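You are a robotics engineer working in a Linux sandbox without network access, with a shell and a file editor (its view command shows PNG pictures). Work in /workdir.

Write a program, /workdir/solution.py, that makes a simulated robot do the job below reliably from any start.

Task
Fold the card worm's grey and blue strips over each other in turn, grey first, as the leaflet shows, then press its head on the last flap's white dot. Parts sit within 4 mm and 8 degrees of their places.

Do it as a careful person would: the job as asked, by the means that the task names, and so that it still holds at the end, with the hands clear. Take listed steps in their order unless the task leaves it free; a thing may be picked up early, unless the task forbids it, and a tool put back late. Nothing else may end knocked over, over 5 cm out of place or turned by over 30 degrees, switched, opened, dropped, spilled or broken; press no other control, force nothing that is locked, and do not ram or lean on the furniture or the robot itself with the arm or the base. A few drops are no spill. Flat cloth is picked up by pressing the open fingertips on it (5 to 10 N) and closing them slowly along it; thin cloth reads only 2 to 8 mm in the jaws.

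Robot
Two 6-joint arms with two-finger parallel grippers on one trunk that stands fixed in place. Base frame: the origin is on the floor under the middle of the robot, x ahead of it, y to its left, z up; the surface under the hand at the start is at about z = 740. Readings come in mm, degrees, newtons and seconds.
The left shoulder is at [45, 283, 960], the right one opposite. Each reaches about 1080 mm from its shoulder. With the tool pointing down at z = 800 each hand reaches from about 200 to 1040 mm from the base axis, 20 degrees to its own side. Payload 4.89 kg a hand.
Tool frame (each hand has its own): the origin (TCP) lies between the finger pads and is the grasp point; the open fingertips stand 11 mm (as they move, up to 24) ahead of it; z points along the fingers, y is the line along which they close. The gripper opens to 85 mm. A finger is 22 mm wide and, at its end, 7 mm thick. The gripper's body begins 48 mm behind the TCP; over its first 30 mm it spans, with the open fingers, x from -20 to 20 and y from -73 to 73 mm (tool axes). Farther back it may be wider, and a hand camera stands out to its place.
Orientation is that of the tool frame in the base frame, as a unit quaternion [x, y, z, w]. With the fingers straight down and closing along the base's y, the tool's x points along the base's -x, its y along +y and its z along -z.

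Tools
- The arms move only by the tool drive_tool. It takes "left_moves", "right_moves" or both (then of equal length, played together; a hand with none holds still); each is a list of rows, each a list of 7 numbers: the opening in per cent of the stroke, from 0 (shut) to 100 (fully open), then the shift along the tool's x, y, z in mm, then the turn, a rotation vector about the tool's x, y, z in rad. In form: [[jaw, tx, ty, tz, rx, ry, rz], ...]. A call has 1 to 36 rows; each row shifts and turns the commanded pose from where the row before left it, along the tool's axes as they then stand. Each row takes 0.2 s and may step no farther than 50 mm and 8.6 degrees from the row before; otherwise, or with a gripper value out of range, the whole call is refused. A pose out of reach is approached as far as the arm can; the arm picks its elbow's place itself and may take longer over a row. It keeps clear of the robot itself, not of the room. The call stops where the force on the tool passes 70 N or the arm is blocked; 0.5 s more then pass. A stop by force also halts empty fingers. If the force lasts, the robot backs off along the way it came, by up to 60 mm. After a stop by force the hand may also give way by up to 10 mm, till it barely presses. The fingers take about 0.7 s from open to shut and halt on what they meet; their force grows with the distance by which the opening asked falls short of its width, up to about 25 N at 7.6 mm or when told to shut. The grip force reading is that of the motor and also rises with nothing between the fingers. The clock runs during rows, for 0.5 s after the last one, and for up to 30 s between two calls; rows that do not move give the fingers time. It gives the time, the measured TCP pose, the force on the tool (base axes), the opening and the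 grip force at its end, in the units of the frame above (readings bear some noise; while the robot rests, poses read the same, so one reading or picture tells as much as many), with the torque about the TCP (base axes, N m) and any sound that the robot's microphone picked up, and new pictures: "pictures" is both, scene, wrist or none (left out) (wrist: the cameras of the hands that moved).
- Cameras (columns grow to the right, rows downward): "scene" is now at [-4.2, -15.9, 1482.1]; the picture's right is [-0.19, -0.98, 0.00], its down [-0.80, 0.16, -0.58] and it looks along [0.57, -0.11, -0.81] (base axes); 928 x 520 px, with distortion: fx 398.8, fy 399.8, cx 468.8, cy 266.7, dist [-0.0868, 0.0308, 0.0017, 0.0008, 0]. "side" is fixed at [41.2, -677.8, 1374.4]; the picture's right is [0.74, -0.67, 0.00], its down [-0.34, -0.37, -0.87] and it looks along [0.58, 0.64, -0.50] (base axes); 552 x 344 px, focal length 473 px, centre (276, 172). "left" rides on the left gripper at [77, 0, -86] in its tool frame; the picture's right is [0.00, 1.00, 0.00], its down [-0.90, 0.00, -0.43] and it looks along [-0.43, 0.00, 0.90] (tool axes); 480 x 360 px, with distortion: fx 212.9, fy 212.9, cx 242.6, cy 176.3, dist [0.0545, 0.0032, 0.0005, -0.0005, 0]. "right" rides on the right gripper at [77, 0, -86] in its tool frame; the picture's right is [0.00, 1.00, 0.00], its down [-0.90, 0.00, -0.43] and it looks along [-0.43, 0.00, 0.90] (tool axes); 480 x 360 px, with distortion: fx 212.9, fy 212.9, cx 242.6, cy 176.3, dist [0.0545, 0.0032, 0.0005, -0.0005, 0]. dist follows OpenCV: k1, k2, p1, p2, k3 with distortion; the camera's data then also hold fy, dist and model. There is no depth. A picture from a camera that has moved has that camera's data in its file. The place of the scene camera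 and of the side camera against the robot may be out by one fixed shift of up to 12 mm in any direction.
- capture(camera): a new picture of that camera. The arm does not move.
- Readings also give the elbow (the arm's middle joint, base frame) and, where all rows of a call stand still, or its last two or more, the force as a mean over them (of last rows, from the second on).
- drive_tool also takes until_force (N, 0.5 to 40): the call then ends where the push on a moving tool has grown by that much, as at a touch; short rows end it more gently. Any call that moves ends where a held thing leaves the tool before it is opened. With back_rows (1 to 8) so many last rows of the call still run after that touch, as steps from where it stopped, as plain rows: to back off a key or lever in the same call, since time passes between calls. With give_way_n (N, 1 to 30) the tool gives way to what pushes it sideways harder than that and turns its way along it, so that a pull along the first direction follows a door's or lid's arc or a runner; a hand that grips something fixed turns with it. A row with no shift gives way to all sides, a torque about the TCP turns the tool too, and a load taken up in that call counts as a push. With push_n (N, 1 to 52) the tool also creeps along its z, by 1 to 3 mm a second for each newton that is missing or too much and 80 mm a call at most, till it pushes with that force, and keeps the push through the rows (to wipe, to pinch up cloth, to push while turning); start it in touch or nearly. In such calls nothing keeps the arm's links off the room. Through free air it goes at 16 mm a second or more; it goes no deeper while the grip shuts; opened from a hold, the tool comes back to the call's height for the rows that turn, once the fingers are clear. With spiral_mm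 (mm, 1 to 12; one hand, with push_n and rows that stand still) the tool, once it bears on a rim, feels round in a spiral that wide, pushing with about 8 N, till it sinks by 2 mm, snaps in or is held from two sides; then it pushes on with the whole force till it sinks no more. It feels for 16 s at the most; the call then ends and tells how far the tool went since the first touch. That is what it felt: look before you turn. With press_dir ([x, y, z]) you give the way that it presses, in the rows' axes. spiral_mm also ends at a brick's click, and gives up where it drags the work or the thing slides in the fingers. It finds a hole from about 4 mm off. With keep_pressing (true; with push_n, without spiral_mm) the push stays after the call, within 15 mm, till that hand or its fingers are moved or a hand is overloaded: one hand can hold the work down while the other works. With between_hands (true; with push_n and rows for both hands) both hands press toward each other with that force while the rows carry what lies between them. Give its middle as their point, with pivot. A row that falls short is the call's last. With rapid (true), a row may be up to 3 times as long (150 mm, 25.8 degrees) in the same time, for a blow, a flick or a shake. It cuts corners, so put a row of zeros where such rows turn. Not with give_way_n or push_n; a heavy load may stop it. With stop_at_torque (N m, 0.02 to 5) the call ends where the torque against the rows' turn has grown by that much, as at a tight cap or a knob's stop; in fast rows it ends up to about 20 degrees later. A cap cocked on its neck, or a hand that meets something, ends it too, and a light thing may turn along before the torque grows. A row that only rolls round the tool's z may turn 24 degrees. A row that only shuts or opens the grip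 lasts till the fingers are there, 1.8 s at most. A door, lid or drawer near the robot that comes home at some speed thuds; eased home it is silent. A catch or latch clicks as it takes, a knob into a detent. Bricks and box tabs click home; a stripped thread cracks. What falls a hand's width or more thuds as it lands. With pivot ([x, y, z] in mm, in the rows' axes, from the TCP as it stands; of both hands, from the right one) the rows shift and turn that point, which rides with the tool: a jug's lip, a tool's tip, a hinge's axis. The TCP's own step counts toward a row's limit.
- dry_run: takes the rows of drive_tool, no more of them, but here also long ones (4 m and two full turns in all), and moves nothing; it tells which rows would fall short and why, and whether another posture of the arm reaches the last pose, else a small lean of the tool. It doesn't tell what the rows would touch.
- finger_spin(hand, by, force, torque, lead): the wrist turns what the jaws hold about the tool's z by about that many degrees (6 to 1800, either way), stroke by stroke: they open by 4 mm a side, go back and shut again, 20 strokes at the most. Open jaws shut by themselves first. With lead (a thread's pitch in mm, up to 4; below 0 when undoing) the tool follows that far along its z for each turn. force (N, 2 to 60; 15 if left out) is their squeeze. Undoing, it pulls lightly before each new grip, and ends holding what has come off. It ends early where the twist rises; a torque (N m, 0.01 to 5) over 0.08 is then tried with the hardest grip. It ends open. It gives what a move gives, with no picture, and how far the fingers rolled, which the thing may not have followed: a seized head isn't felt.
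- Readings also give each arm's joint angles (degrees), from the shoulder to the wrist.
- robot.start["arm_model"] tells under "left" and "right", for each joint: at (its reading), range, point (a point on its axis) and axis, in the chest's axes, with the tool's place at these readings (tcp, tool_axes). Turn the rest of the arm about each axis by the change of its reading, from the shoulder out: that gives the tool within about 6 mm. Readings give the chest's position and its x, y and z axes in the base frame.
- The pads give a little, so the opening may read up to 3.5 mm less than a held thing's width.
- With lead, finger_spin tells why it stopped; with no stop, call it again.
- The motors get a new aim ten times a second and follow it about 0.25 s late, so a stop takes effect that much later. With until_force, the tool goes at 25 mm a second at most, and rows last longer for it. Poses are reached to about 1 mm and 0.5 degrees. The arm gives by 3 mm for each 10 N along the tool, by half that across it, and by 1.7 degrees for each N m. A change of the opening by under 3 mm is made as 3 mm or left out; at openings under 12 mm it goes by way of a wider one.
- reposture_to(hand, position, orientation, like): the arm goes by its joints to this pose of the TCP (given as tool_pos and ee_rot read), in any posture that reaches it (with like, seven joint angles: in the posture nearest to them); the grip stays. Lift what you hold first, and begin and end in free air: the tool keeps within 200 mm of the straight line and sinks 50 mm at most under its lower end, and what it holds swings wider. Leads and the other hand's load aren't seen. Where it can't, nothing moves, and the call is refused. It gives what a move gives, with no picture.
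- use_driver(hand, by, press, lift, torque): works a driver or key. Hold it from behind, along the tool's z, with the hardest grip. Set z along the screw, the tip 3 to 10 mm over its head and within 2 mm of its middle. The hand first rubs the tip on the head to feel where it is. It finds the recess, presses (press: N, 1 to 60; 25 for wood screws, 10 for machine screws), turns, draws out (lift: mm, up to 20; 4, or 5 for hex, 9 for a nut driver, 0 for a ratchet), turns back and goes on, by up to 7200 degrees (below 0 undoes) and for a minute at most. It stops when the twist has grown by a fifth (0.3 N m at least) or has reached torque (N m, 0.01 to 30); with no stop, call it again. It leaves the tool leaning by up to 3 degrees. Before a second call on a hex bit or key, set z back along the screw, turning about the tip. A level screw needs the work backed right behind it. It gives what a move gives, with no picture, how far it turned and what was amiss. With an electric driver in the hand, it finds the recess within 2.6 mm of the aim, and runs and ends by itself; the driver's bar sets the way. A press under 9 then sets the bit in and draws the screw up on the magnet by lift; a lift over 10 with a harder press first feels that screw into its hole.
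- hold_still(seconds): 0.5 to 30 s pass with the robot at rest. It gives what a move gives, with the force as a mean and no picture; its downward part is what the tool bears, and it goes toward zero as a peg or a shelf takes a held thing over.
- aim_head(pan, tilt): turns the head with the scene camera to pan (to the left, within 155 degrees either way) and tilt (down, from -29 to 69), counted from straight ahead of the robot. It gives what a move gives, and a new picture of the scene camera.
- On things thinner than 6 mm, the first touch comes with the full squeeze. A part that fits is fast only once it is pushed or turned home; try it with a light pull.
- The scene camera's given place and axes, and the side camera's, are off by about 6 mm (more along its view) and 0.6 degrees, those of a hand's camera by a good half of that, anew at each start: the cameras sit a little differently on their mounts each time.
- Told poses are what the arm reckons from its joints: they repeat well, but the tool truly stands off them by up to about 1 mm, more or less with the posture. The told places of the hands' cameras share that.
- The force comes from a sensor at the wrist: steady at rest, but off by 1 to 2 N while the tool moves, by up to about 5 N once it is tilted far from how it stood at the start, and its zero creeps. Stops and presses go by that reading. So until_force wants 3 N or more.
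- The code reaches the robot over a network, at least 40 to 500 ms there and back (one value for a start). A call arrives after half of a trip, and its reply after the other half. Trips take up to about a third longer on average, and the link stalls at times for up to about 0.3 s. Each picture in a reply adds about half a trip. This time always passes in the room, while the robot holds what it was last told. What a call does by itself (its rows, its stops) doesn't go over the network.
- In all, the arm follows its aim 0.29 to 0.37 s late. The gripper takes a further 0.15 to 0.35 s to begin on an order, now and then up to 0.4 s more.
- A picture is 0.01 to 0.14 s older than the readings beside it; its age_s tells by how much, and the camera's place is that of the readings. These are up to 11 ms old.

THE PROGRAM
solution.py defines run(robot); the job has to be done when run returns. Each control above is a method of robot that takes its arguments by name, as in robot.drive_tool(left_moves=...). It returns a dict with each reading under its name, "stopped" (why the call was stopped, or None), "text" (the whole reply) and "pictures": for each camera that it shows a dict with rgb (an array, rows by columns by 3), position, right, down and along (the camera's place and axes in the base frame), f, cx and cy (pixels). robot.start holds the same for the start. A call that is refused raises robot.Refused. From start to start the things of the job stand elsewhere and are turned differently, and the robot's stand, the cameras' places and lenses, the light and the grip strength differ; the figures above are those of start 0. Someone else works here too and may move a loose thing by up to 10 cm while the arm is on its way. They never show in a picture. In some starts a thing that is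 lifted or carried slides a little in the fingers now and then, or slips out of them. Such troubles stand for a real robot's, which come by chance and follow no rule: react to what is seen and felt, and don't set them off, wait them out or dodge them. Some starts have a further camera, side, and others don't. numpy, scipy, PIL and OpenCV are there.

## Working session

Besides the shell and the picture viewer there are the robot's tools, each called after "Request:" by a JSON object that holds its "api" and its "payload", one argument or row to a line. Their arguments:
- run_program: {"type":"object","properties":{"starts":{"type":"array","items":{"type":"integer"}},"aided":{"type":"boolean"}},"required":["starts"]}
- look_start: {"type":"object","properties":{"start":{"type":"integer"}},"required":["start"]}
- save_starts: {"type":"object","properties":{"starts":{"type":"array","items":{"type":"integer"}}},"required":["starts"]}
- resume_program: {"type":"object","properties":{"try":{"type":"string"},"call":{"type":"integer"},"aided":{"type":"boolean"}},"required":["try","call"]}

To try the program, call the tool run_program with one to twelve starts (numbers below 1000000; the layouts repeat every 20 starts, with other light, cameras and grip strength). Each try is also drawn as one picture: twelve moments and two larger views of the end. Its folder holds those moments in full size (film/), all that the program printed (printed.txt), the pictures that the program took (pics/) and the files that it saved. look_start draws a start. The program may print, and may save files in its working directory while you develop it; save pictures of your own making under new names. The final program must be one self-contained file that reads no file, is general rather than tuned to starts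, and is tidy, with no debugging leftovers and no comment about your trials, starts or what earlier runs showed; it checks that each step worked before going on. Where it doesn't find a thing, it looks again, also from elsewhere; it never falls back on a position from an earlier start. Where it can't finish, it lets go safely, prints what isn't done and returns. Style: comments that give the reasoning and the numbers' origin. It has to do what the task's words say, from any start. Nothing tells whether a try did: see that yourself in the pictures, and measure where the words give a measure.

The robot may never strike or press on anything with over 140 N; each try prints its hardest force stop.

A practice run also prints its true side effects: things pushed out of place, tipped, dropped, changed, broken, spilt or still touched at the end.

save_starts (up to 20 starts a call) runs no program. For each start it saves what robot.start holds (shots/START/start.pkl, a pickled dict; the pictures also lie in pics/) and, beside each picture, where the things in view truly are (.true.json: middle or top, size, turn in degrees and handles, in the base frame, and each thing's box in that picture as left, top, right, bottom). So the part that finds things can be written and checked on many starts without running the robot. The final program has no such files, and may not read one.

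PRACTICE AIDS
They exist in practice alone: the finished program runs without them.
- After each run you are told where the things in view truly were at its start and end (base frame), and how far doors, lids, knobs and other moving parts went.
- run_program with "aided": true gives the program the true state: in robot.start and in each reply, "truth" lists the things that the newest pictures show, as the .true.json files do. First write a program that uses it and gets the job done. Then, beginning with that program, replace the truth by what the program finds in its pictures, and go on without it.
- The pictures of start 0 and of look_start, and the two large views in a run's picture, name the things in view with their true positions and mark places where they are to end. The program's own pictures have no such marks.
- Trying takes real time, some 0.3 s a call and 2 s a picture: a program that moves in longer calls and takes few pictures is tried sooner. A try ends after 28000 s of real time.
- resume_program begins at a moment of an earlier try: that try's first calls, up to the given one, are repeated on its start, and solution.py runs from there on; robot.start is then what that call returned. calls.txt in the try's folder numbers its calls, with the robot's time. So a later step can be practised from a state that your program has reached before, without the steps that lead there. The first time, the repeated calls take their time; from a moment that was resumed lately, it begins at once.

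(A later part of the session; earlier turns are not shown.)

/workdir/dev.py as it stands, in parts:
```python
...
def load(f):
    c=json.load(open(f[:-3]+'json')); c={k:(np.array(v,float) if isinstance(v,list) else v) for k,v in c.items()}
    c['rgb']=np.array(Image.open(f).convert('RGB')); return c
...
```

Request:
{"api": "run_program", "payload": {
  "starts": [14,19,18,3,7,11],
  "aided": true
}}

```text
start 14: the program ran to its end; ended at 178 s after 110 calls; force stops 0; side effects: none; picture: runs/034_start14/film.png
truly, at the start (base frame, mm): card worm middle [434.0, -79.0, 762.0], turned -92.0 degrees; worm head middle [263.0, 57.0, 772.0], turned 147.0 degrees; blue tape gun middle [563.0, 327.0, 769.0], turned 5.0 degrees; card worm last grey flap middle [440.0, 125.0, 766.0], turned to -0.0 degrees (shut -180.0, open 0.0); concertina leaflet middle [639.0, -41.0, 882.0], turned -92.0 degrees; card worm third grey flap middle [438.0, 70.0, 769.0], turned to -0.0 degrees (shut 180.0, open 0.0); card worm second grey flap middle [437.0, 25.0, 771.0], turned to -0.6 degrees (shut -180.0, open 0.0); card worm first grey flap middle [436.0, -20.0, 773.0], turned to -2.1 degrees (shut 180.0, open 0.0); concertina project board middle [480.0, -36.0, 744.0], turned -92.0 degrees; brown carton right wall middle [540.0, 535.0, 745.0], turned to 2.0 degrees (shut 90.0, open 0.0); brown carton right top flap middle [630.0, 535.0, 745.0], turned to -0.0 degrees (shut 90.0, open 0.0); card worm first blue flap middle [389.0, -63.0, 774.0], turned to -0.5 degrees (shut 180.0, open 0.0); brown carton right bottom flap middle [450.0, 535.0, 745.0], turned to -0.0 degrees (shut 90.0, open 0.0)
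truly, at the end (base frame, mm): card worm middle [434.0, -79.0, 762.0], turned -92.0 degrees; worm head middle [272.0, 46.0, 772.0], turned 151.0 degrees; card worm third blue flap middle [287.0, -60.0, 773.0], turned to -0.0 degrees (shut 180.0, open 0.0); card worm second blue flap middle [344.0, -62.0, 773.0], turned to -0.0 degrees (shut -180.0, open 0.0); card worm first blue flap middle [389.0, -63.0, 774.0], turned to -0.5 degrees (shut 180.0, open 0.0); card worm second grey flap middle [437.0, 25.0, 771.0], turned to -0.6 degrees (shut -180.0, open 0.0); card worm third grey flap middle [438.0, 70.0, 769.0], turned to -0.0 degrees (shut 180.0, open 0.0); card worm first grey flap middle [436.0, -20.0, 773.0], turned to -2.1 degrees (shut 180.0, open 0.0); card worm last grey flap middle [440.0, 125.0, 766.0], turned to -0.0 degrees (shut -180.0, open 0.0); concertina project board middle [480.0, -36.0, 744.0], turned -92.0 degrees; brown carton right bottom flap middle [450.0, 535.0, 745.0], turned to -0.0 degrees (shut 90.0, open 0.0); brown carton back bottom flap middle [446.0, 570.0, 752.0], turned to 0.0 degrees (shut 90.0, open 0.0); blue tape gun middle [563.0, 327.0, 769.0], turned 5.0 degrees; brown carton right wall middle [540.0, 535.0, 745.0], turned to 2.0 degrees (shut 90.0, open 0.0); brown carton back wall middle [540.0, 570.0, 752.0], turned to 178.0 degrees (shut 90.0, open 0.0); concertina leaflet middle [639.0, -41.0, 882.0], turned -92.0 degrees
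truly, parts that move: card worm last grey flap turns from -180 (shut) to 0 (open) degrees: -0 at the start, -0 to -0 on the way, -0 at the end; card worm third grey flap turns from 180 (shut) to 0 (open) degrees: -0 at the start, -0 to -0 on the way, -0 at the end; card worm second grey flap turns from -180 (shut) to 0 (open) degrees: -0.6 at the start, -0.6 to -0.6 on the way, -0.6 at the end; card worm first grey flap turns from 180 (shut) to 0 (open) degrees: -2.1 at the start, -2.1 to -2.1 on the way, -2.1 at the end; brown carton right wall turns from 90 (shut) to 0 (open) degrees: 2 at the start, 2 to 2 on the way, 2 at the end; brown carton right top flap turns from 90 (shut) to 0 (open) degrees: -0 at the start, -0 to -0 on the way, -0 at the end; card worm first blue flap turns from 180 (shut) to 0 (open) degrees: -0.5 at the start, -0.5 to -0.5 on the way, -0.5 at the end; brown carton right bottom flap turns from 90 (shut) to 0 (open) degrees: -0 at the start, -0 to -0 on the way, -0 at the end
0 ok
1 [-0.2  0.2 -1.4  4.   0.  -0.2]
2 ok
3 ok
4 ok
5 ok

start 19: the program ran to its end; ended at 210 s after 110 calls; force stops 0; side effects: none; picture: runs/034_start19/film.png
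truly, at the start (base frame, mm): card worm middle [441.0, -76.0, 762.0], turned -91.0 degrees; worm head middle [387.0, 101.0, 772.0], turned 69.0 degrees; blue tape gun middle [563.0, 327.0, 769.0], turned 5.0 degrees; concertina leaflet middle [646.0, -34.0, 882.0], turned -91.0 degrees; card worm last grey flap middle [444.0, 128.0, 766.0], turned to -0.0 degrees (shut -180.0, open 0.0); card worm third grey flap middle [444.0, 73.0, 769.0], turned to -0.0 degrees (shut 180.0, open 0.0); brown carton right top flap middle [630.0, 535.0, 745.0], turned to -0.0 degrees (shut 90.0, open 0.0); brown carton right wall middle [540.0, 535.0, 745.0], turned to 2.0 degrees (shut 90.0, open 0.0); card worm second grey flap middle [443.0, 29.0, 771.0], turned to -0.6 degrees (shut -180.0, open 0.0); brown carton back top flap middle [634.0, 570.0, 752.0], turned to 0.0 degrees (shut 90.0, open 0.0); brown carton back wall middle [540.0, 570.0, 752.0], turned to 178.0 degrees (shut 90.0, open 0.0); card worm first blue flap middle [397.0, -61.0, 774.0], turned to -0.5 degrees (shut 180.0, open 0.0); concertina project board middle [487.0, -32.0, 744.0], turned -91.0 degrees; card worm first grey flap middle [442.0, -16.0, 773.0], turned to -2.1 degrees (shut 180.0, open 0.0); brown carton right bottom flap middle [450.0, 535.0, 745.0], turned to -0.0 degrees (shut 90.0, open 0.0)
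truly, at the end (base frame, mm): card worm middle [441.0, -76.0, 762.0], turned -91.0 degrees; worm head middle [256.0, -145.0, 772.0], turned 69.0 degrees; card worm third blue flap middle [294.0, -59.0, 773.0], turned to -0.0 degrees (shut 180.0, open 0.0); card worm second blue flap middle [352.0, -60.0, 773.0], turned to -0.0 degrees (shut -180.0, open 0.0); card worm first blue flap middle [397.0, -61.0, 774.0], turned to -0.5 degrees (shut 180.0, open 0.0); card worm first grey flap middle [442.0, -16.0, 773.0], turned to -2.1 degrees (shut 180.0, open 0.0); card worm second grey flap middle [443.0, 29.0, 771.0], turned to -0.6 degrees (shut -180.0, open 0.0); concertina project board middle [487.0, -32.0, 744.0], turned -91.0 degrees; brown carton right bottom flap middle [450.0, 535.0, 745.0], turned to -0.0 degrees (shut 90.0, open 0.0); card worm third grey flap middle [444.0, 73.0, 769.0], turned to -0.0 degrees (shut 180.0, open 0.0); brown carton back bottom flap middle [446.0, 570.0, 752.0], turned to 0.0 degrees (shut 90.0, open 0.0); blue tape gun middle [563.0, 327.0, 769.0], turned 5.0 degrees; brown carton right wall middle [540.0, 535.0, 745.0], turned to 2.0 degrees (shut 90.0, open 0.0); brown carton back wall middle [540.0, 570.0, 752.0], turned to 178.0 degrees (shut 90.0, open 0.0); card worm last grey flap middle [444.0, 128.0, 766.0], turned to -0.0 degrees (shut -180.0, open 0.0); brown carton right top flap middle [630.0, 535.0, 745.0], turned to -0.0 degrees (shut 90.0, open 0.0)
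truly, parts that move: card worm last grey flap turns from -180 (shut) to 0 (open) degrees: -0 at the start, -0 to -0 on the way, -0 at the end; card worm third grey flap turns from 180 (shut) to 0 (open) degrees: -0 at the start, -0 to -0 on the way, -0 at the end; brown carton right top flap turns from 90 (shut) to 0 (open) degrees: -0 at the start, -0 to -0 on the way, -0 at the end; brown carton right wall turns from 90 (shut) to 0 (open) degrees: 2 at the start, 2 to 2 on the way, 2 at the end; card worm second grey flap turns from -180 (shut) to 0 (open) degrees: -0.6 at the start, -0.6 to -0.6 on the way, -0.6 at the end; brown carton back top flap turns from 90 (shut) to 0 (open) degrees: 0 at the start, 0 to 0 on the way, 0 at the end; brown carton back wall turns from 90 (shut) to 0 (open) degrees: 178 at the start, 178 to 178 on the way, 178 at the end; card worm first blue flap turns from 180 (shut) to 0 (open) degrees: -0.5 at the start, -0.5 to -0.5 on the way, -0.5 at the end
0 ok
1 ok
2 ok
3 ok
4 ok
5 ok

start 18: the program ran to its end; ended at 208 s after 110 calls; force stops 0; side effects: none; picture: runs/034_start18/film.png
truly, at the start (base frame, mm): card worm middle [404.0, -134.0, 762.0], turned -105.0 degrees; worm head middle [264.0, 77.0, 772.0], turned -113.0 degrees; concertina leaflet middle [634.0, -64.0, 882.0], turned -91.0 degrees; card worm last grey flap middle [456.0, 64.0, 766.0], turned to -0.0 degrees (shut -180.0, open 0.0); card worm third grey flap middle [442.0, 11.0, 769.0], turned to -0.0 degrees (shut 180.0, open 0.0); blue tape gun middle [564.0, 277.0, 769.0], turned 5.0 degrees; card worm second grey flap middle [431.0, -32.0, 771.0], turned to -0.7 degrees (shut -180.0, open 0.0); concertina project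 board middle [475.0, -61.0, 744.0], turned -91.0 degrees; card worm first grey flap middle [419.0, -76.0, 773.0], turned to -2.2 degrees (shut 180.0, open 0.0); card worm first blue flap middle [364.0, -108.0, 773.0], turned to -0.6 degrees (shut 180.0, open 0.0); card worm second blue flap middle [321.0, -97.0, 773.0], turned to -0.0 degrees (shut -180.0, open 0.0); card worm third blue flap middle [265.0, -82.0, 772.0], turned to -0.0 degrees (shut 180.0, open 0.0)
truly, at the end (base frame, mm): card worm middle [404.0, -134.0, 762.0], turned -105.0 degrees; worm head middle [272.0, 3.0, 772.0], turned -113.0 degrees; card worm third blue flap middle [265.0, -82.0, 772.0], turned to -0.0 degrees (shut 180.0, open 0.0); card worm second blue flap middle [321.0, -97.0, 773.0], turned to -0.0 degrees (shut -180.0, open 0.0); card worm first blue flap middle [364.0, -108.0, 773.0], turned to -0.6 degrees (shut 180.0, open 0.0); card worm second grey flap middle [431.0, -32.0, 771.0], turned to -0.7 degrees (shut -180.0, open 0.0); card worm first grey flap middle [419.0, -76.0, 773.0], turned to -2.2 degrees (shut 180.0, open 0.0); card worm third grey flap middle [442.0, 11.0, 769.0], turned to -0.0 degrees (shut 180.0, open 0.0); card worm last grey flap middle [456.0, 64.0, 766.0], turned to -0.0 degrees (shut -180.0, open 0.0); concertina project board middle [475.0, -61.0, 744.0], turned -91.0 degrees; brown carton right bottom flap middle [450.0, 485.0, 745.0], turned to -0.0 degrees (shut 90.0, open 0.0); brown carton back bottom flap middle [446.0, 520.0, 752.0], turned to 0.0 degrees (shut 90.0, open 0.0); brown carton right wall middle [540.0, 485.0, 745.0], turned to 2.0 degrees (shut 90.0, open 0.0); brown carton back wall middle [540.0, 520.0, 752.0], turned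 to 178.0 degrees (shut 90.0, open 0.0); blue tape gun middle [564.0, 277.0, 769.0], turned 5.0 degrees; concertina leaflet middle [634.0, -64.0, 882.0], turned -91.0 degrees
truly, parts that move: card worm last grey flap turns from -180 (shut) to 0 (open) degrees: -0 at the start, -0 to -0 on the way, -0 at the end; card worm third grey flap turns from 180 (shut) to 0 (open) degrees: -0 at the start, -0 to -0 on the way, -0 at the end; card worm second grey flap turns from -180 (shut) to 0 (open) degrees: -0.7 at the start, -0.7 to -0.7 on the way, -0.7 at the end; card worm first grey flap turns from 180 (shut) to 0 (open) degrees: -2.2 at the start, -2.2 to -2.2 on the way, -2.2 at the end; card worm first blue flap turns from 180 (shut) to 0 (open) degrees: -0.6 at the start, -0.6 to -0.6 on the way, -0.6 at the end; card worm second blue flap turns from -180 (shut) to 0 (open) degrees: -0 at the start, -0 to -0 on the way, -0 at the end; card worm third blue flap turns from 180 (shut) to 0 (open) degrees: -0 at the start, -0 to -0 on the way, -0 at the end; brown carton right bottom flap turns from 90 (shut) to 0 (open) degrees: -0 at the start, -0 to -0 on the way, -0 at the end
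0 ok
1 ok
2 ok
3 ok
4 ok
5 ok

start 3: the program ran to its end; ended at 197 s after 110 calls; force stops 0; side effects: none; picture: runs/034_start3/film.png
truly, at the start (base frame, mm): card worm middle [467.0, -75.0, 762.0], turned -91.0 degrees; worm head middle [362.0, 19.0, 772.0], turned -57.0 degrees; blue tape gun middle [564.0, 327.0, 769.0], turned 5.0 degrees; card worm first blue flap middle [422.0, -60.0, 774.0], turned to -0.5 degrees (shut 180.0, open 0.0); concertina leaflet middle [671.0, -34.0, 882.0], turned -91.0 degrees; card worm last grey flap middle [470.0, 129.0, 766.0], turned to -0.0 degrees (shut -180.0, open 0.0); card worm second blue flap middle [377.0, -59.0, 773.0], turned to -0.0 degrees (shut -180.0, open 0.0); card worm first grey flap middle [468.0, -15.0, 773.0], turned to -2.1 degrees (shut 180.0, open 0.0); card worm third grey flap middle [469.0, 74.0, 769.0], turned to -0.0 degrees (shut 180.0, open 0.0); concertina project board middle [513.0, -31.0, 744.0], turned -91.0 degrees; brown carton right top flap middle [630.0, 535.0, 745.0], turned to -0.0 degrees (shut 90.0, open 0.0); card worm third blue flap middle [320.0, -58.0, 773.0], turned to -0.0 degrees (shut 180.0, open 0.0); brown carton right wall middle [540.0, 535.0, 745.0], turned to 2.0 degrees (shut 90.0, open 0.0); brown carton back top flap middle [634.0, 570.0, 752.0], turned to 0.0 degrees (shut 90.0, open 0.0); card worm second grey flap middle [469.0, 30.0, 771.0], turned to -0.6 degrees (shut -180.0, open 0.0)
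truly, at the end (base frame, mm): card worm middle [467.0, -75.0, 762.0], turned -91.0 degrees; worm head middle [293.0, 53.0, 772.0], turned -57.0 degrees; card worm third blue flap middle [320.0, -58.0, 773.0], turned to -0.0 degrees (shut 180.0, open 0.0); card worm second blue flap middle [377.0, -59.0, 773.0], turned to -0.0 degrees (shut -180.0, open 0.0); card worm first blue flap middle [422.0, -60.0, 774.0], turned to -0.5 degrees (shut 180.0, open 0.0); card worm second grey flap middle [469.0, 30.0, 771.0], turned to -0.6 degrees (shut -180.0, open 0.0); card worm third grey flap middle [469.0, 74.0, 769.0], turned to -0.0 degrees (shut 180.0, open 0.0); card worm first grey flap middle [468.0, -15.0, 773.0], turned to -2.1 degrees (shut 180.0, open 0.0); card worm last grey flap middle [470.0, 129.0, 766.0], turned to -0.0 degrees (shut -180.0, open 0.0); concertina project board middle [513.0, -31.0, 744.0], turned -91.0 degrees; brown carton right bottom flap middle [450.0, 535.0, 745.0], turned to -0.0 degrees (shut 90.0, open 0.0); brown carton back bottom flap middle [446.0, 570.0, 752.0], turned to 0.0 degrees (shut 90.0, open 0.0); blue tape gun middle [564.0, 327.0, 769.0], turned 5.0 degrees; brown carton right wall middle [540.0, 535.0, 745.0], turned to 2.0 degrees (shut 90.0, open 0.0); brown carton back wall middle [540.0, 570.0, 752.0], turned to 178.0 degrees (shut 90.0, open 0.0); concertina leaflet middle [671.0, -34.0, 882.0], turned -91.0 degrees
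truly, parts that move: card worm first blue flap turns from 180 (shut) to 0 (open) degrees: -0.5 at the start, -0.5 to -0.5 on the way, -0.5 at the end; card worm last grey flap turns from -180 (shut) to 0 (open) degrees: -0 at the start, -0 to -0 on the way, -0 at the end; card worm second blue flap turns from -180 (shut) to 0 (open) degrees: -0 at the start, -0 to -0 on the way, -0 at the end; card worm first grey flap turns from 180 (shut) to 0 (open) degrees: -2.1 at the start, -2.1 to -2.1 on the way, -2.1 at the end; card worm third grey flap turns from 180 (shut) to 0 (open) degrees: -0 at the start, -0 to -0 on the way, -0 at the end; brown carton right top flap turns from 90 (shut) to 0 (open) degrees: -0 at the start, -0 to -0 on the way, -0 at the end; card worm third blue flap turns from 180 (shut) to 0 (open) degrees: -0 at the start, -0 to -0 on the way, -0 at the end; brown carton right wall turns from 90 (shut) to 0 (open) degrees: 2 at the start, 2 to 2 on the way, 2 at the end
0 ok
1 ok
2 ok
3 ok
4 ok
5 ok

start 7: the program crashed; ended at 34 s after 23 calls; force stops 0; side effects: none; picture: runs/034_start7/film.png
truly, at the start (base frame, mm): card worm middle [506.0, -111.0, 762.0], turned -85.0 degrees; worm head middle [410.0, 91.0, 772.0], turned -152.0 degrees; blue tape gun middle [614.0, 277.0, 769.0], turned 5.0 degrees; card worm last grey flap middle [488.0, 92.0, 766.0], turned to -0.0 degrees (shut -180.0, open 0.0); card worm third grey flap middle [492.0, 38.0, 769.0], turned to -0.0 degrees (shut 180.0, open 0.0); concertina leaflet middle [721.0, -87.0, 882.0], turned -94.0 degrees; card worm second grey flap middle [497.0, -7.0, 771.0], turned to -0.7 degrees (shut -180.0, open 0.0); card worm first grey flap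 middle [501.0, -51.0, 773.0], turned to -2.2 degrees (shut 180.0, open 0.0); concertina project board middle [562.0, -75.0, 744.0], turned -94.0 degrees; card worm first blue flap middle [460.0, -100.0, 773.0], turned to -0.6 degrees (shut 180.0, open 0.0); card worm second blue flap middle [415.0, -104.0, 773.0], turned to -0.0 degrees (shut -180.0, open 0.0); brown carton right wall middle [590.0, 485.0, 745.0], turned to 2.0 degrees (shut 90.0, open 0.0); brown carton right top flap middle [680.0, 485.0, 745.0], turned to -0.0 degrees (shut 90.0, open 0.0); card worm third blue flap middle [358.0, -110.0, 772.0], turned to -0.0 degrees (shut 180.0, open 0.0); brown carton right bottom flap middle [500.0, 485.0, 745.0], turned to -0.0 degrees (shut 90.0, open 0.0)
truly, at the end (base frame, mm): card worm middle [506.0, -111.0, 762.0], turned -85.0 degrees; worm head middle [344.0, 31.0, 772.0], turned -155.0 degrees; brown carton right bottom flap middle [500.0, 485.0, 745.0], turned to -0.0 degrees (shut 90.0, open 0.0); brown carton back bottom flap middle [496.0, 520.0, 752.0], turned to 0.0 degrees (shut 90.0, open 0.0); brown carton right wall middle [590.0, 485.0, 745.0], turned to 2.0 degrees (shut 90.0, open 0.0); brown carton back wall middle [590.0, 520.0, 752.0], turned to 178.0 degrees (shut 90.0, open 0.0); blue tape gun middle [614.0, 277.0, 769.0], turned 5.0 degrees; card worm third blue flap middle [358.0, -110.0, 772.0], turned to -0.0 degrees (shut 180.0, open 0.0); card worm second blue flap middle [415.0, -104.0, 773.0], turned to -0.0 degrees (shut -180.0, open 0.0); card worm first blue flap middle [460.0, -100.0, 773.0], turned to -0.6 degrees (shut 180.0, open 0.0); card worm last grey flap middle [488.0, 92.0, 766.0], turned to -0.0 degrees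 (shut -180.0, open 0.0); brown carton right top flap middle [680.0, 485.0, 745.0], turned to -0.0 degrees (shut 90.0, open 0.0); brown carton front bottom flap middle [496.0, 690.0, 742.0], turned to 0.0 degrees (shut 90.0, open 0.0); brown carton back top flap middle [684.0, 520.0, 752.0], turned to 0.0 degrees (shut 90.0, open 0.0); brown carton left bottom flap middle [500.0, 725.0, 749.0], turned to 0.0 degrees (shut 90.0, open 0.0); card worm first grey flap middle [501.0, -51.0, 773.0], turned to -2.2 degrees (shut 180.0, open 0.0)
truly, parts that move: card worm last grey flap turns from -180 (shut) to 0 (open) degrees: -0 at the start, -0 to -0 on the way, -0 at the end; card worm third grey flap turns from 180 (shut) to 0 (open) degrees: -0 at the start, -0 to -0 on the way, -0 at the end; card worm second grey flap turns from -180 (shut) to 0 (open) degrees: -0.7 at the start, -0.7 to -0.7 on the way, -0.7 at the end; card worm first grey flap turns from 180 (shut) to 0 (open) degrees: -2.2 at the start, -2.2 to -2.2 on the way, -2.2 at the end; card worm first blue flap turns from 180 (shut) to 0 (open) degrees: -0.6 at the start, -0.6 to -0.6 on the way, -0.6 at the end; card worm second blue flap turns from -180 (shut) to 0 (open) degrees: -0 at the start, -0 to -0 on the way, -0 at the end; brown carton right wall turns from 90 (shut) to 0 (open) degrees: 2 at the start, 2 to 2 on the way, 2 at the end; brown carton right top flap turns from 90 (shut) to 0 (open) degrees: -0 at the start, -0 to -0 on the way, -0 at the end
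0 18 TROUBLE the head does not stand where it was seen {'name': 'worm head', 'centre': [344.0, 31.0, 772.0], 'size': [42.0, 42.0, 46.0], 'yaw': -155.0, 'tilt': 0, 'foot_top_z': [749.0, 795.0]}
Traceback (most recent call last):
  File "solution.py", line 1032, in run
    try: (MAIN or _run)(_SPY[0]); _verdict()
         ~~~~~~~~~~~~~~^^^^^^^^^
  File "solution.py", line 1045, in MAIN
    spots = job.free_spots(); spots = spots[(gap(spots, job.dome) > 120) & (gap(spots, job.dome) < 220)]; spot = spots[rng.integers(len(spots))]
                                                                                                                       ~~~~~~~~~~~~^^^^^^^^^^^^
  File "numpy/random/_generator.pyx", line 677, in numpy.random._generator.Generator.integers
  File "numpy/random/_bounded_integers.pyx", line 1334, in numpy.random._bounded_integers._rand_int64
ValueError: high <= 0

start 11: the program ran to its end; ended at 221 s after 109 calls; force stops 0; side effects: none; picture: runs/034_start11/film.png
truly, at the start (base frame, mm): card worm middle [525.0, 40.0, 762.0], turned -69.0 degrees; worm head middle [452.0, -76.0, 772.0], turned 80.0 degrees; blue tape gun middle [614.0, 377.0, 769.0], turned 5.0 degrees; brown carton right top flap middle [680.0, 585.0, 745.0], turned to -0.0 degrees (shut 90.0, open 0.0); brown carton right wall middle [590.0, 585.0, 745.0], turned to 2.0 degrees (shut 90.0, open 0.0); brown carton back top flap middle [684.0, 620.0, 752.0], turned to 0.0 degrees (shut 90.0, open 0.0); concertina leaflet middle [703.0, 32.0, 882.0], turned -92.0 degrees; card worm last grey flap middle [454.0, 231.0, 766.0], turned to -0.0 degrees (shut -180.0, open 0.0); brown carton back wall middle [590.0, 620.0, 752.0], turned to 178.0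 degrees (shut 90.0, open 0.0); card worm third grey flap middle [473.0, 180.0, 769.0], turned to -0.0 degrees (shut 180.0, open 0.0); brown carton right bottom flap middle [500.0, 585.0, 745.0], turned to -0.0 degrees (shut 90.0, open 0.0); card worm second grey flap middle [489.0, 138.0, 771.0], turned to -0.7 degrees (shut -180.0, open 0.0); brown carton back bottom flap middle [496.0, 620.0, 752.0], turned to 0.0 degrees (shut 90.0, open 0.0); card worm first grey flap middle [504.0, 96.0, 773.0], turned to -2.2 degrees (shut 180.0, open 0.0); concertina project board middle [545.0, 38.0, 744.0], turned -92.0 degrees; card worm first blue flap middle [478.0, 38.0, 773.0], turned to -0.6 degrees (shut 180.0, open 0.0)
truly, at the end (base frame, mm): card worm middle [526.0, 41.0, 762.0], turned -70.0 degrees; worm head middle [315.0, -80.0, 772.0], turned 80.0 degrees; card worm third blue flap middle [383.0, 4.0, 761.0], turned to 0.7 degrees (shut 180.0, open 0.0); card worm second blue flap middle [437.0, 24.0, 765.0], turned to 4.6 degrees (shut -180.0, open 0.0); card worm first blue flap middle [479.0, 39.0, 770.0], turned to -9.1 degrees (shut 180.0, open 0.0); card worm first grey flap middle [505.0, 97.0, 773.0], turned to -2.2 degrees (shut 180.0, open 0.0); concertina project board middle [545.0, 38.0, 744.0], turned -92.0 degrees; card worm second grey flap middle [490.0, 139.0, 771.0], turned to -0.8 degrees (shut -180.0, open 0.0); card worm last grey flap middle [456.0, 233.0, 765.0], turned to -0.0 degrees (shut -180.0, open 0.0); card worm third grey flap middle [474.0, 181.0, 768.0], turned to -0.0 degrees (shut 180.0, open 0.0); brown carton right bottom flap middle [500.0, 585.0, 745.0], turned to -0.0 degrees (shut 90.0, open 0.0); blue tape gun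 middle [614.0, 377.0, 769.0], turned 5.0 degrees; brown carton back bottom flap middle [496.0, 620.0, 752.0], turned to 0.0 degrees (shut 90.0, open 0.0); brown carton right wall middle [590.0, 585.0, 745.0], turned to 2.0 degrees (shut 90.0, open 0.0); brown carton back wall middle [590.0, 620.0, 752.0], turned to 178.0 degrees (shut 90.0, open 0.0); concertina leaflet middle [703.0, 32.0, 882.0], turned -92.0 degrees
truly, parts that move: brown carton right top flap turns from 90 (shut) to 0 (open) degrees: -0 at the start, -0 to -0 on the way, -0 at the end; brown carton right wall turns from 90 (shut) to 0 (open) degrees: 2 at the start, 2 to 2 on the way, 2 at the end; brown carton back top flap turns from 90 (shut) to 0 (open) degrees: 0 at the start, 0 to 0 on the way, 0 at the end; card worm last grey flap turns from -180 (shut) to 0 (open) degrees: -0 at the start, -0 to -0 on the way, -0 at the end; brown carton back wall turns from 90 (shut) to 0 (open) degrees: 178 at the start, 178 to 178 on the way, 178 at the end; card worm third grey flap turns from 180 (shut) to 0 (open) degrees: -0 at the start, -0 to -0 on the way, -0 at the end; brown carton right bottom flap turns from 90 (shut) to 0 (open) degrees: -0 at the start, -0 to -0 on the way, -0 at the end; card worm second grey flap turns from -180 (shut) to 0 (open) degrees: -0.7 at the start, -0.8 to -0.7 on the way, -0.8 at the end
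0 ok
1 ok
2 ok
3 ok
4 ok
5 ok
```

```bash
cd /workdir && python - <<'E'
import pickle
L=pickle.load(open('runs/034_start11/log.pkl','rb'))
last=None
for n,cam,pic,t,done in L:
    row=(t['worm head']['centre'], t['card worm']['centre'], t.get('card worm first blue flap',{}).get('now'))
    if row!=last: print(n,cam,*row)
    last=row
E
grep -v "capture\|hold_still" runs/034_start11/trace.txt | sed 's/stopped in row[^|]*|/S|/; s/| L [^|]*|/|/' | cut -c1-150 | sed -n 1,40p
```

```text
4 scene [452.0, -76.0, 772.0] [525.0, 40.0, 762.0] -0.6
16 right [474.0, -21.0, 772.0] [525.0, 40.0, 762.0] -0.6
22 right [474.0, -21.0, 772.0] [526.0, 41.0, 762.0] -9.1
25 right [395.0, 100.0, 831.0] [526.0, 41.0, 762.0] -9.1
32 right [395.0, 100.0, 772.0] [526.0, 41.0, 762.0] -9.1
38 right [395.0, 101.0, 772.0] [526.0, 41.0, 762.0] -9.1
41 right [465.0, -100.0, 832.0] [526.0, 41.0, 762.0] -9.1
48 right [465.0, -100.0, 772.0] [526.0, 41.0, 762.0] -9.1
54 right [465.0, -99.0, 772.0] [526.0, 41.0, 762.0] -9.1
57 right [345.0, -119.0, 832.0] [526.0, 41.0, 762.0] -9.1
64 right [345.0, -119.0, 772.0] [526.0, 41.0, 762.0] -9.1
73 right [465.0, -50.0, 832.0] [526.0, 41.0, 762.0] -9.1
80 right [465.0, -50.0, 772.0] [526.0, 41.0, 762.0] -9.1
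86 right [464.0, -49.0, 772.0] [526.0, 41.0, 762.0] -9.1
89 right [335.0, 120.0, 832.0] [526.0, 41.0, 762.0] -9.1
96 right [335.0, 120.0, 772.0] [526.0, 41.0, 762.0] -9.1
102 right [334.0, 121.0, 772.0] [526.0, 41.0, 762.0] -9.1
105 right [315.0, -79.0, 832.0] [526.0, 41.0, 762.0] -9.1
1 3.4 drive_tool drive<park<survey<MAIN left_moves,right_moves | None | R [380.0, -399.8, 999.9] [0.8, 0.4, -0.1] w85.1 | None
2 4.9 aim_head aim_head<survey<MAIN<run pan=0,tilt=60 | None | R [380.0, -399.8, 999.9] [0.9, 0.2, -0.1] w85.1 | None
5 11.4 drive_tool drive<drive<hover<measure_worm right_moves | None | R [534.2, 112.3, 879.9] [0.2, -0.3, 0.5] w85.1 | None
6 12.7 drive_tool drive<drive<hover<measure_worm right_moves | None | R [534.1, 111.9, 859.6] [0.3, 0.1, 0.4] w85.1 | None
10 21.2 drive_tool drive<drive<hover<measure_worm right_moves | None | R [534.3, 21.7, 859.4] [0.3, 0.5, -0.1] w85.1 | None
   # fit [(r,69),(s,62),(r,84),(s,53)] 3.2 0.23
   # worm (521 55 110) err 1.0 0.9 -0.6
14 29.3 drive_tool drive<drive<hover<measure_head right_moves | None | R [498.3, -40.4, 849.8] [0.4, 0.3, -0.2] w85.1 | None
   # tips [4.8,1.8] 23.0
   # head (474 -20 -11) err -0.0 0.7 -0.3
17 32.8 drive_tool drive<drive<take_head<MAIN right_moves | None | R [474.4, -21.3, 828.0] [0.8, -0.4, 0.3] w64.4 | None
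19 37.9 drive_tool drive<drive<creep<take_head right_moves,until_force=5 | None | R [474.7, -20.9, 776.6] [0.3, -0.1, 2.1] w64.4 | None
20 40.4 drive_tool drive<drive<grip<take_head right_moves | None | R [474.6, -20.8, 777.0] [0.0, -0.3, 2.9] w40.0 | [0.01, -0.12, 2.74]
   # head width 40.0
   # tips [1.5,7.4] 21.4
   # held (473 -20 -10) err -0.7 0.8 0.8
24 46.3 drive_tool drive<drive<go<MAIN right_moves | None | R [395.7, 100.9, 835.7] [0.7, -0.1, -0.4] w40.0 | None
26 48.6 drive_tool drive<drive<go<MAIN right_moves | None | R [396.0, 100.9, 790.9] [0.3, 0.1, -0.3] w40.0 | None
27 54.2 drive_tool drive<drive<creep<MAIN right_moves,until_force=3 | S| R [395.6, 100.5, 777.1] [0.5, -0.1, 1.2] w40.0 | None
28 55.9 drive_tool drive<drive<grip<MAIN right_moves | None | R [395.6, 100.5, 777.1] [0.4, 0.1, 0.7] w63.7 | [0.38, 0.0, 0.89]
29 59.0 drive_tool drive<drive<ease<MAIN right_moves | None | R [396.0, 100.6, 846.9] [0.3, -0.1, -0.4] w63.7 | None
30 60.5 drive_tool drive<drive<hover<measure_head right_moves | None | R [433.1, 127.1, 849.2] [-0.1, -0.2, 0.1] w85.1 | None
   # tips [1.8,4.8] 21.9
   # head (395 101 -11) err 0.4 1.1 -0.0
33 64.7 drive_tool drive<drive<take_head<MAIN right_moves | None | R [395.5, 101.2, 827.1] [0.3, 0.0, 0.1] w64.4 | None
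35 69.7 drive_tool drive<drive<creep<take_head right_moves,until_force=5 | None | R [395.4, 101.3, 775.3] [0.2, -0.2, 0.6] w64.4 | None
36 72.3 drive_tool drive<drive<grip<take_head right_moves | None | R [395.3, 101.2, 775.3] [0.5, -0.3, 0.5] w40.5 | [0.36, -0.3, 0.73]
   # head width 40.5
   # tips [1.1,6.5] 21.4
   # held (394 101 -11) err -0.7 0.1 0.4
40 78.8 drive_tool drive<drive<go<MAIN right_moves | None | R [466.0, -98.8, 835.2] [0.5, 0.5, -0.3] w40.5 | None
42 81.1 drive_tool drive<drive<go<MAIN right_moves | None | R [465.8, -99.4, 790.2] [0.4, -0.1, 0.3] w40.5 | None
43 86.5 drive_tool drive<drive<creep<MAIN right_moves,until_force=3 | None | R [466.2, -99.3, 775.4] [0.1, 0.2, 0.1] w40.5 | None
44 88.4 drive_tool drive<drive<grip<MAIN right_moves | None | R [466.2, -99.3, 775.4] [0.4, 0.2, 0.2] w63.9 | [0.29, 0.06, 0.25]
45 91.5 drive_tool drive<drive<ease<MAIN right_moves | None | R [465.9, -99.3, 844.7] [0.3, -0.2, -0.3] w63.9 | None
46 93.0 drive_tool drive<drive<hover<measure_head right_moves | None | R [503.2, -72.7, 849.2] [-0.1, -0.2, 0.3] w85.1 | None
   # tips [1.8,4.9] 21.9
   # head (466 -99 -11) err 1.0 1.4 -0.4
49 97.2 drive_tool drive<drive<take_head<MAIN right_moves | None | R [466.2, -98.1, 827.6] [0.8, 0.3, 0.6] w64.4 | None
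51 102.3 drive_tool drive<drive<creep<take_head right_moves,until_force=5 | None | R [465.9, -98.3, 775.5] [0.3, -0.1, 0.6] w63.9 | None
```

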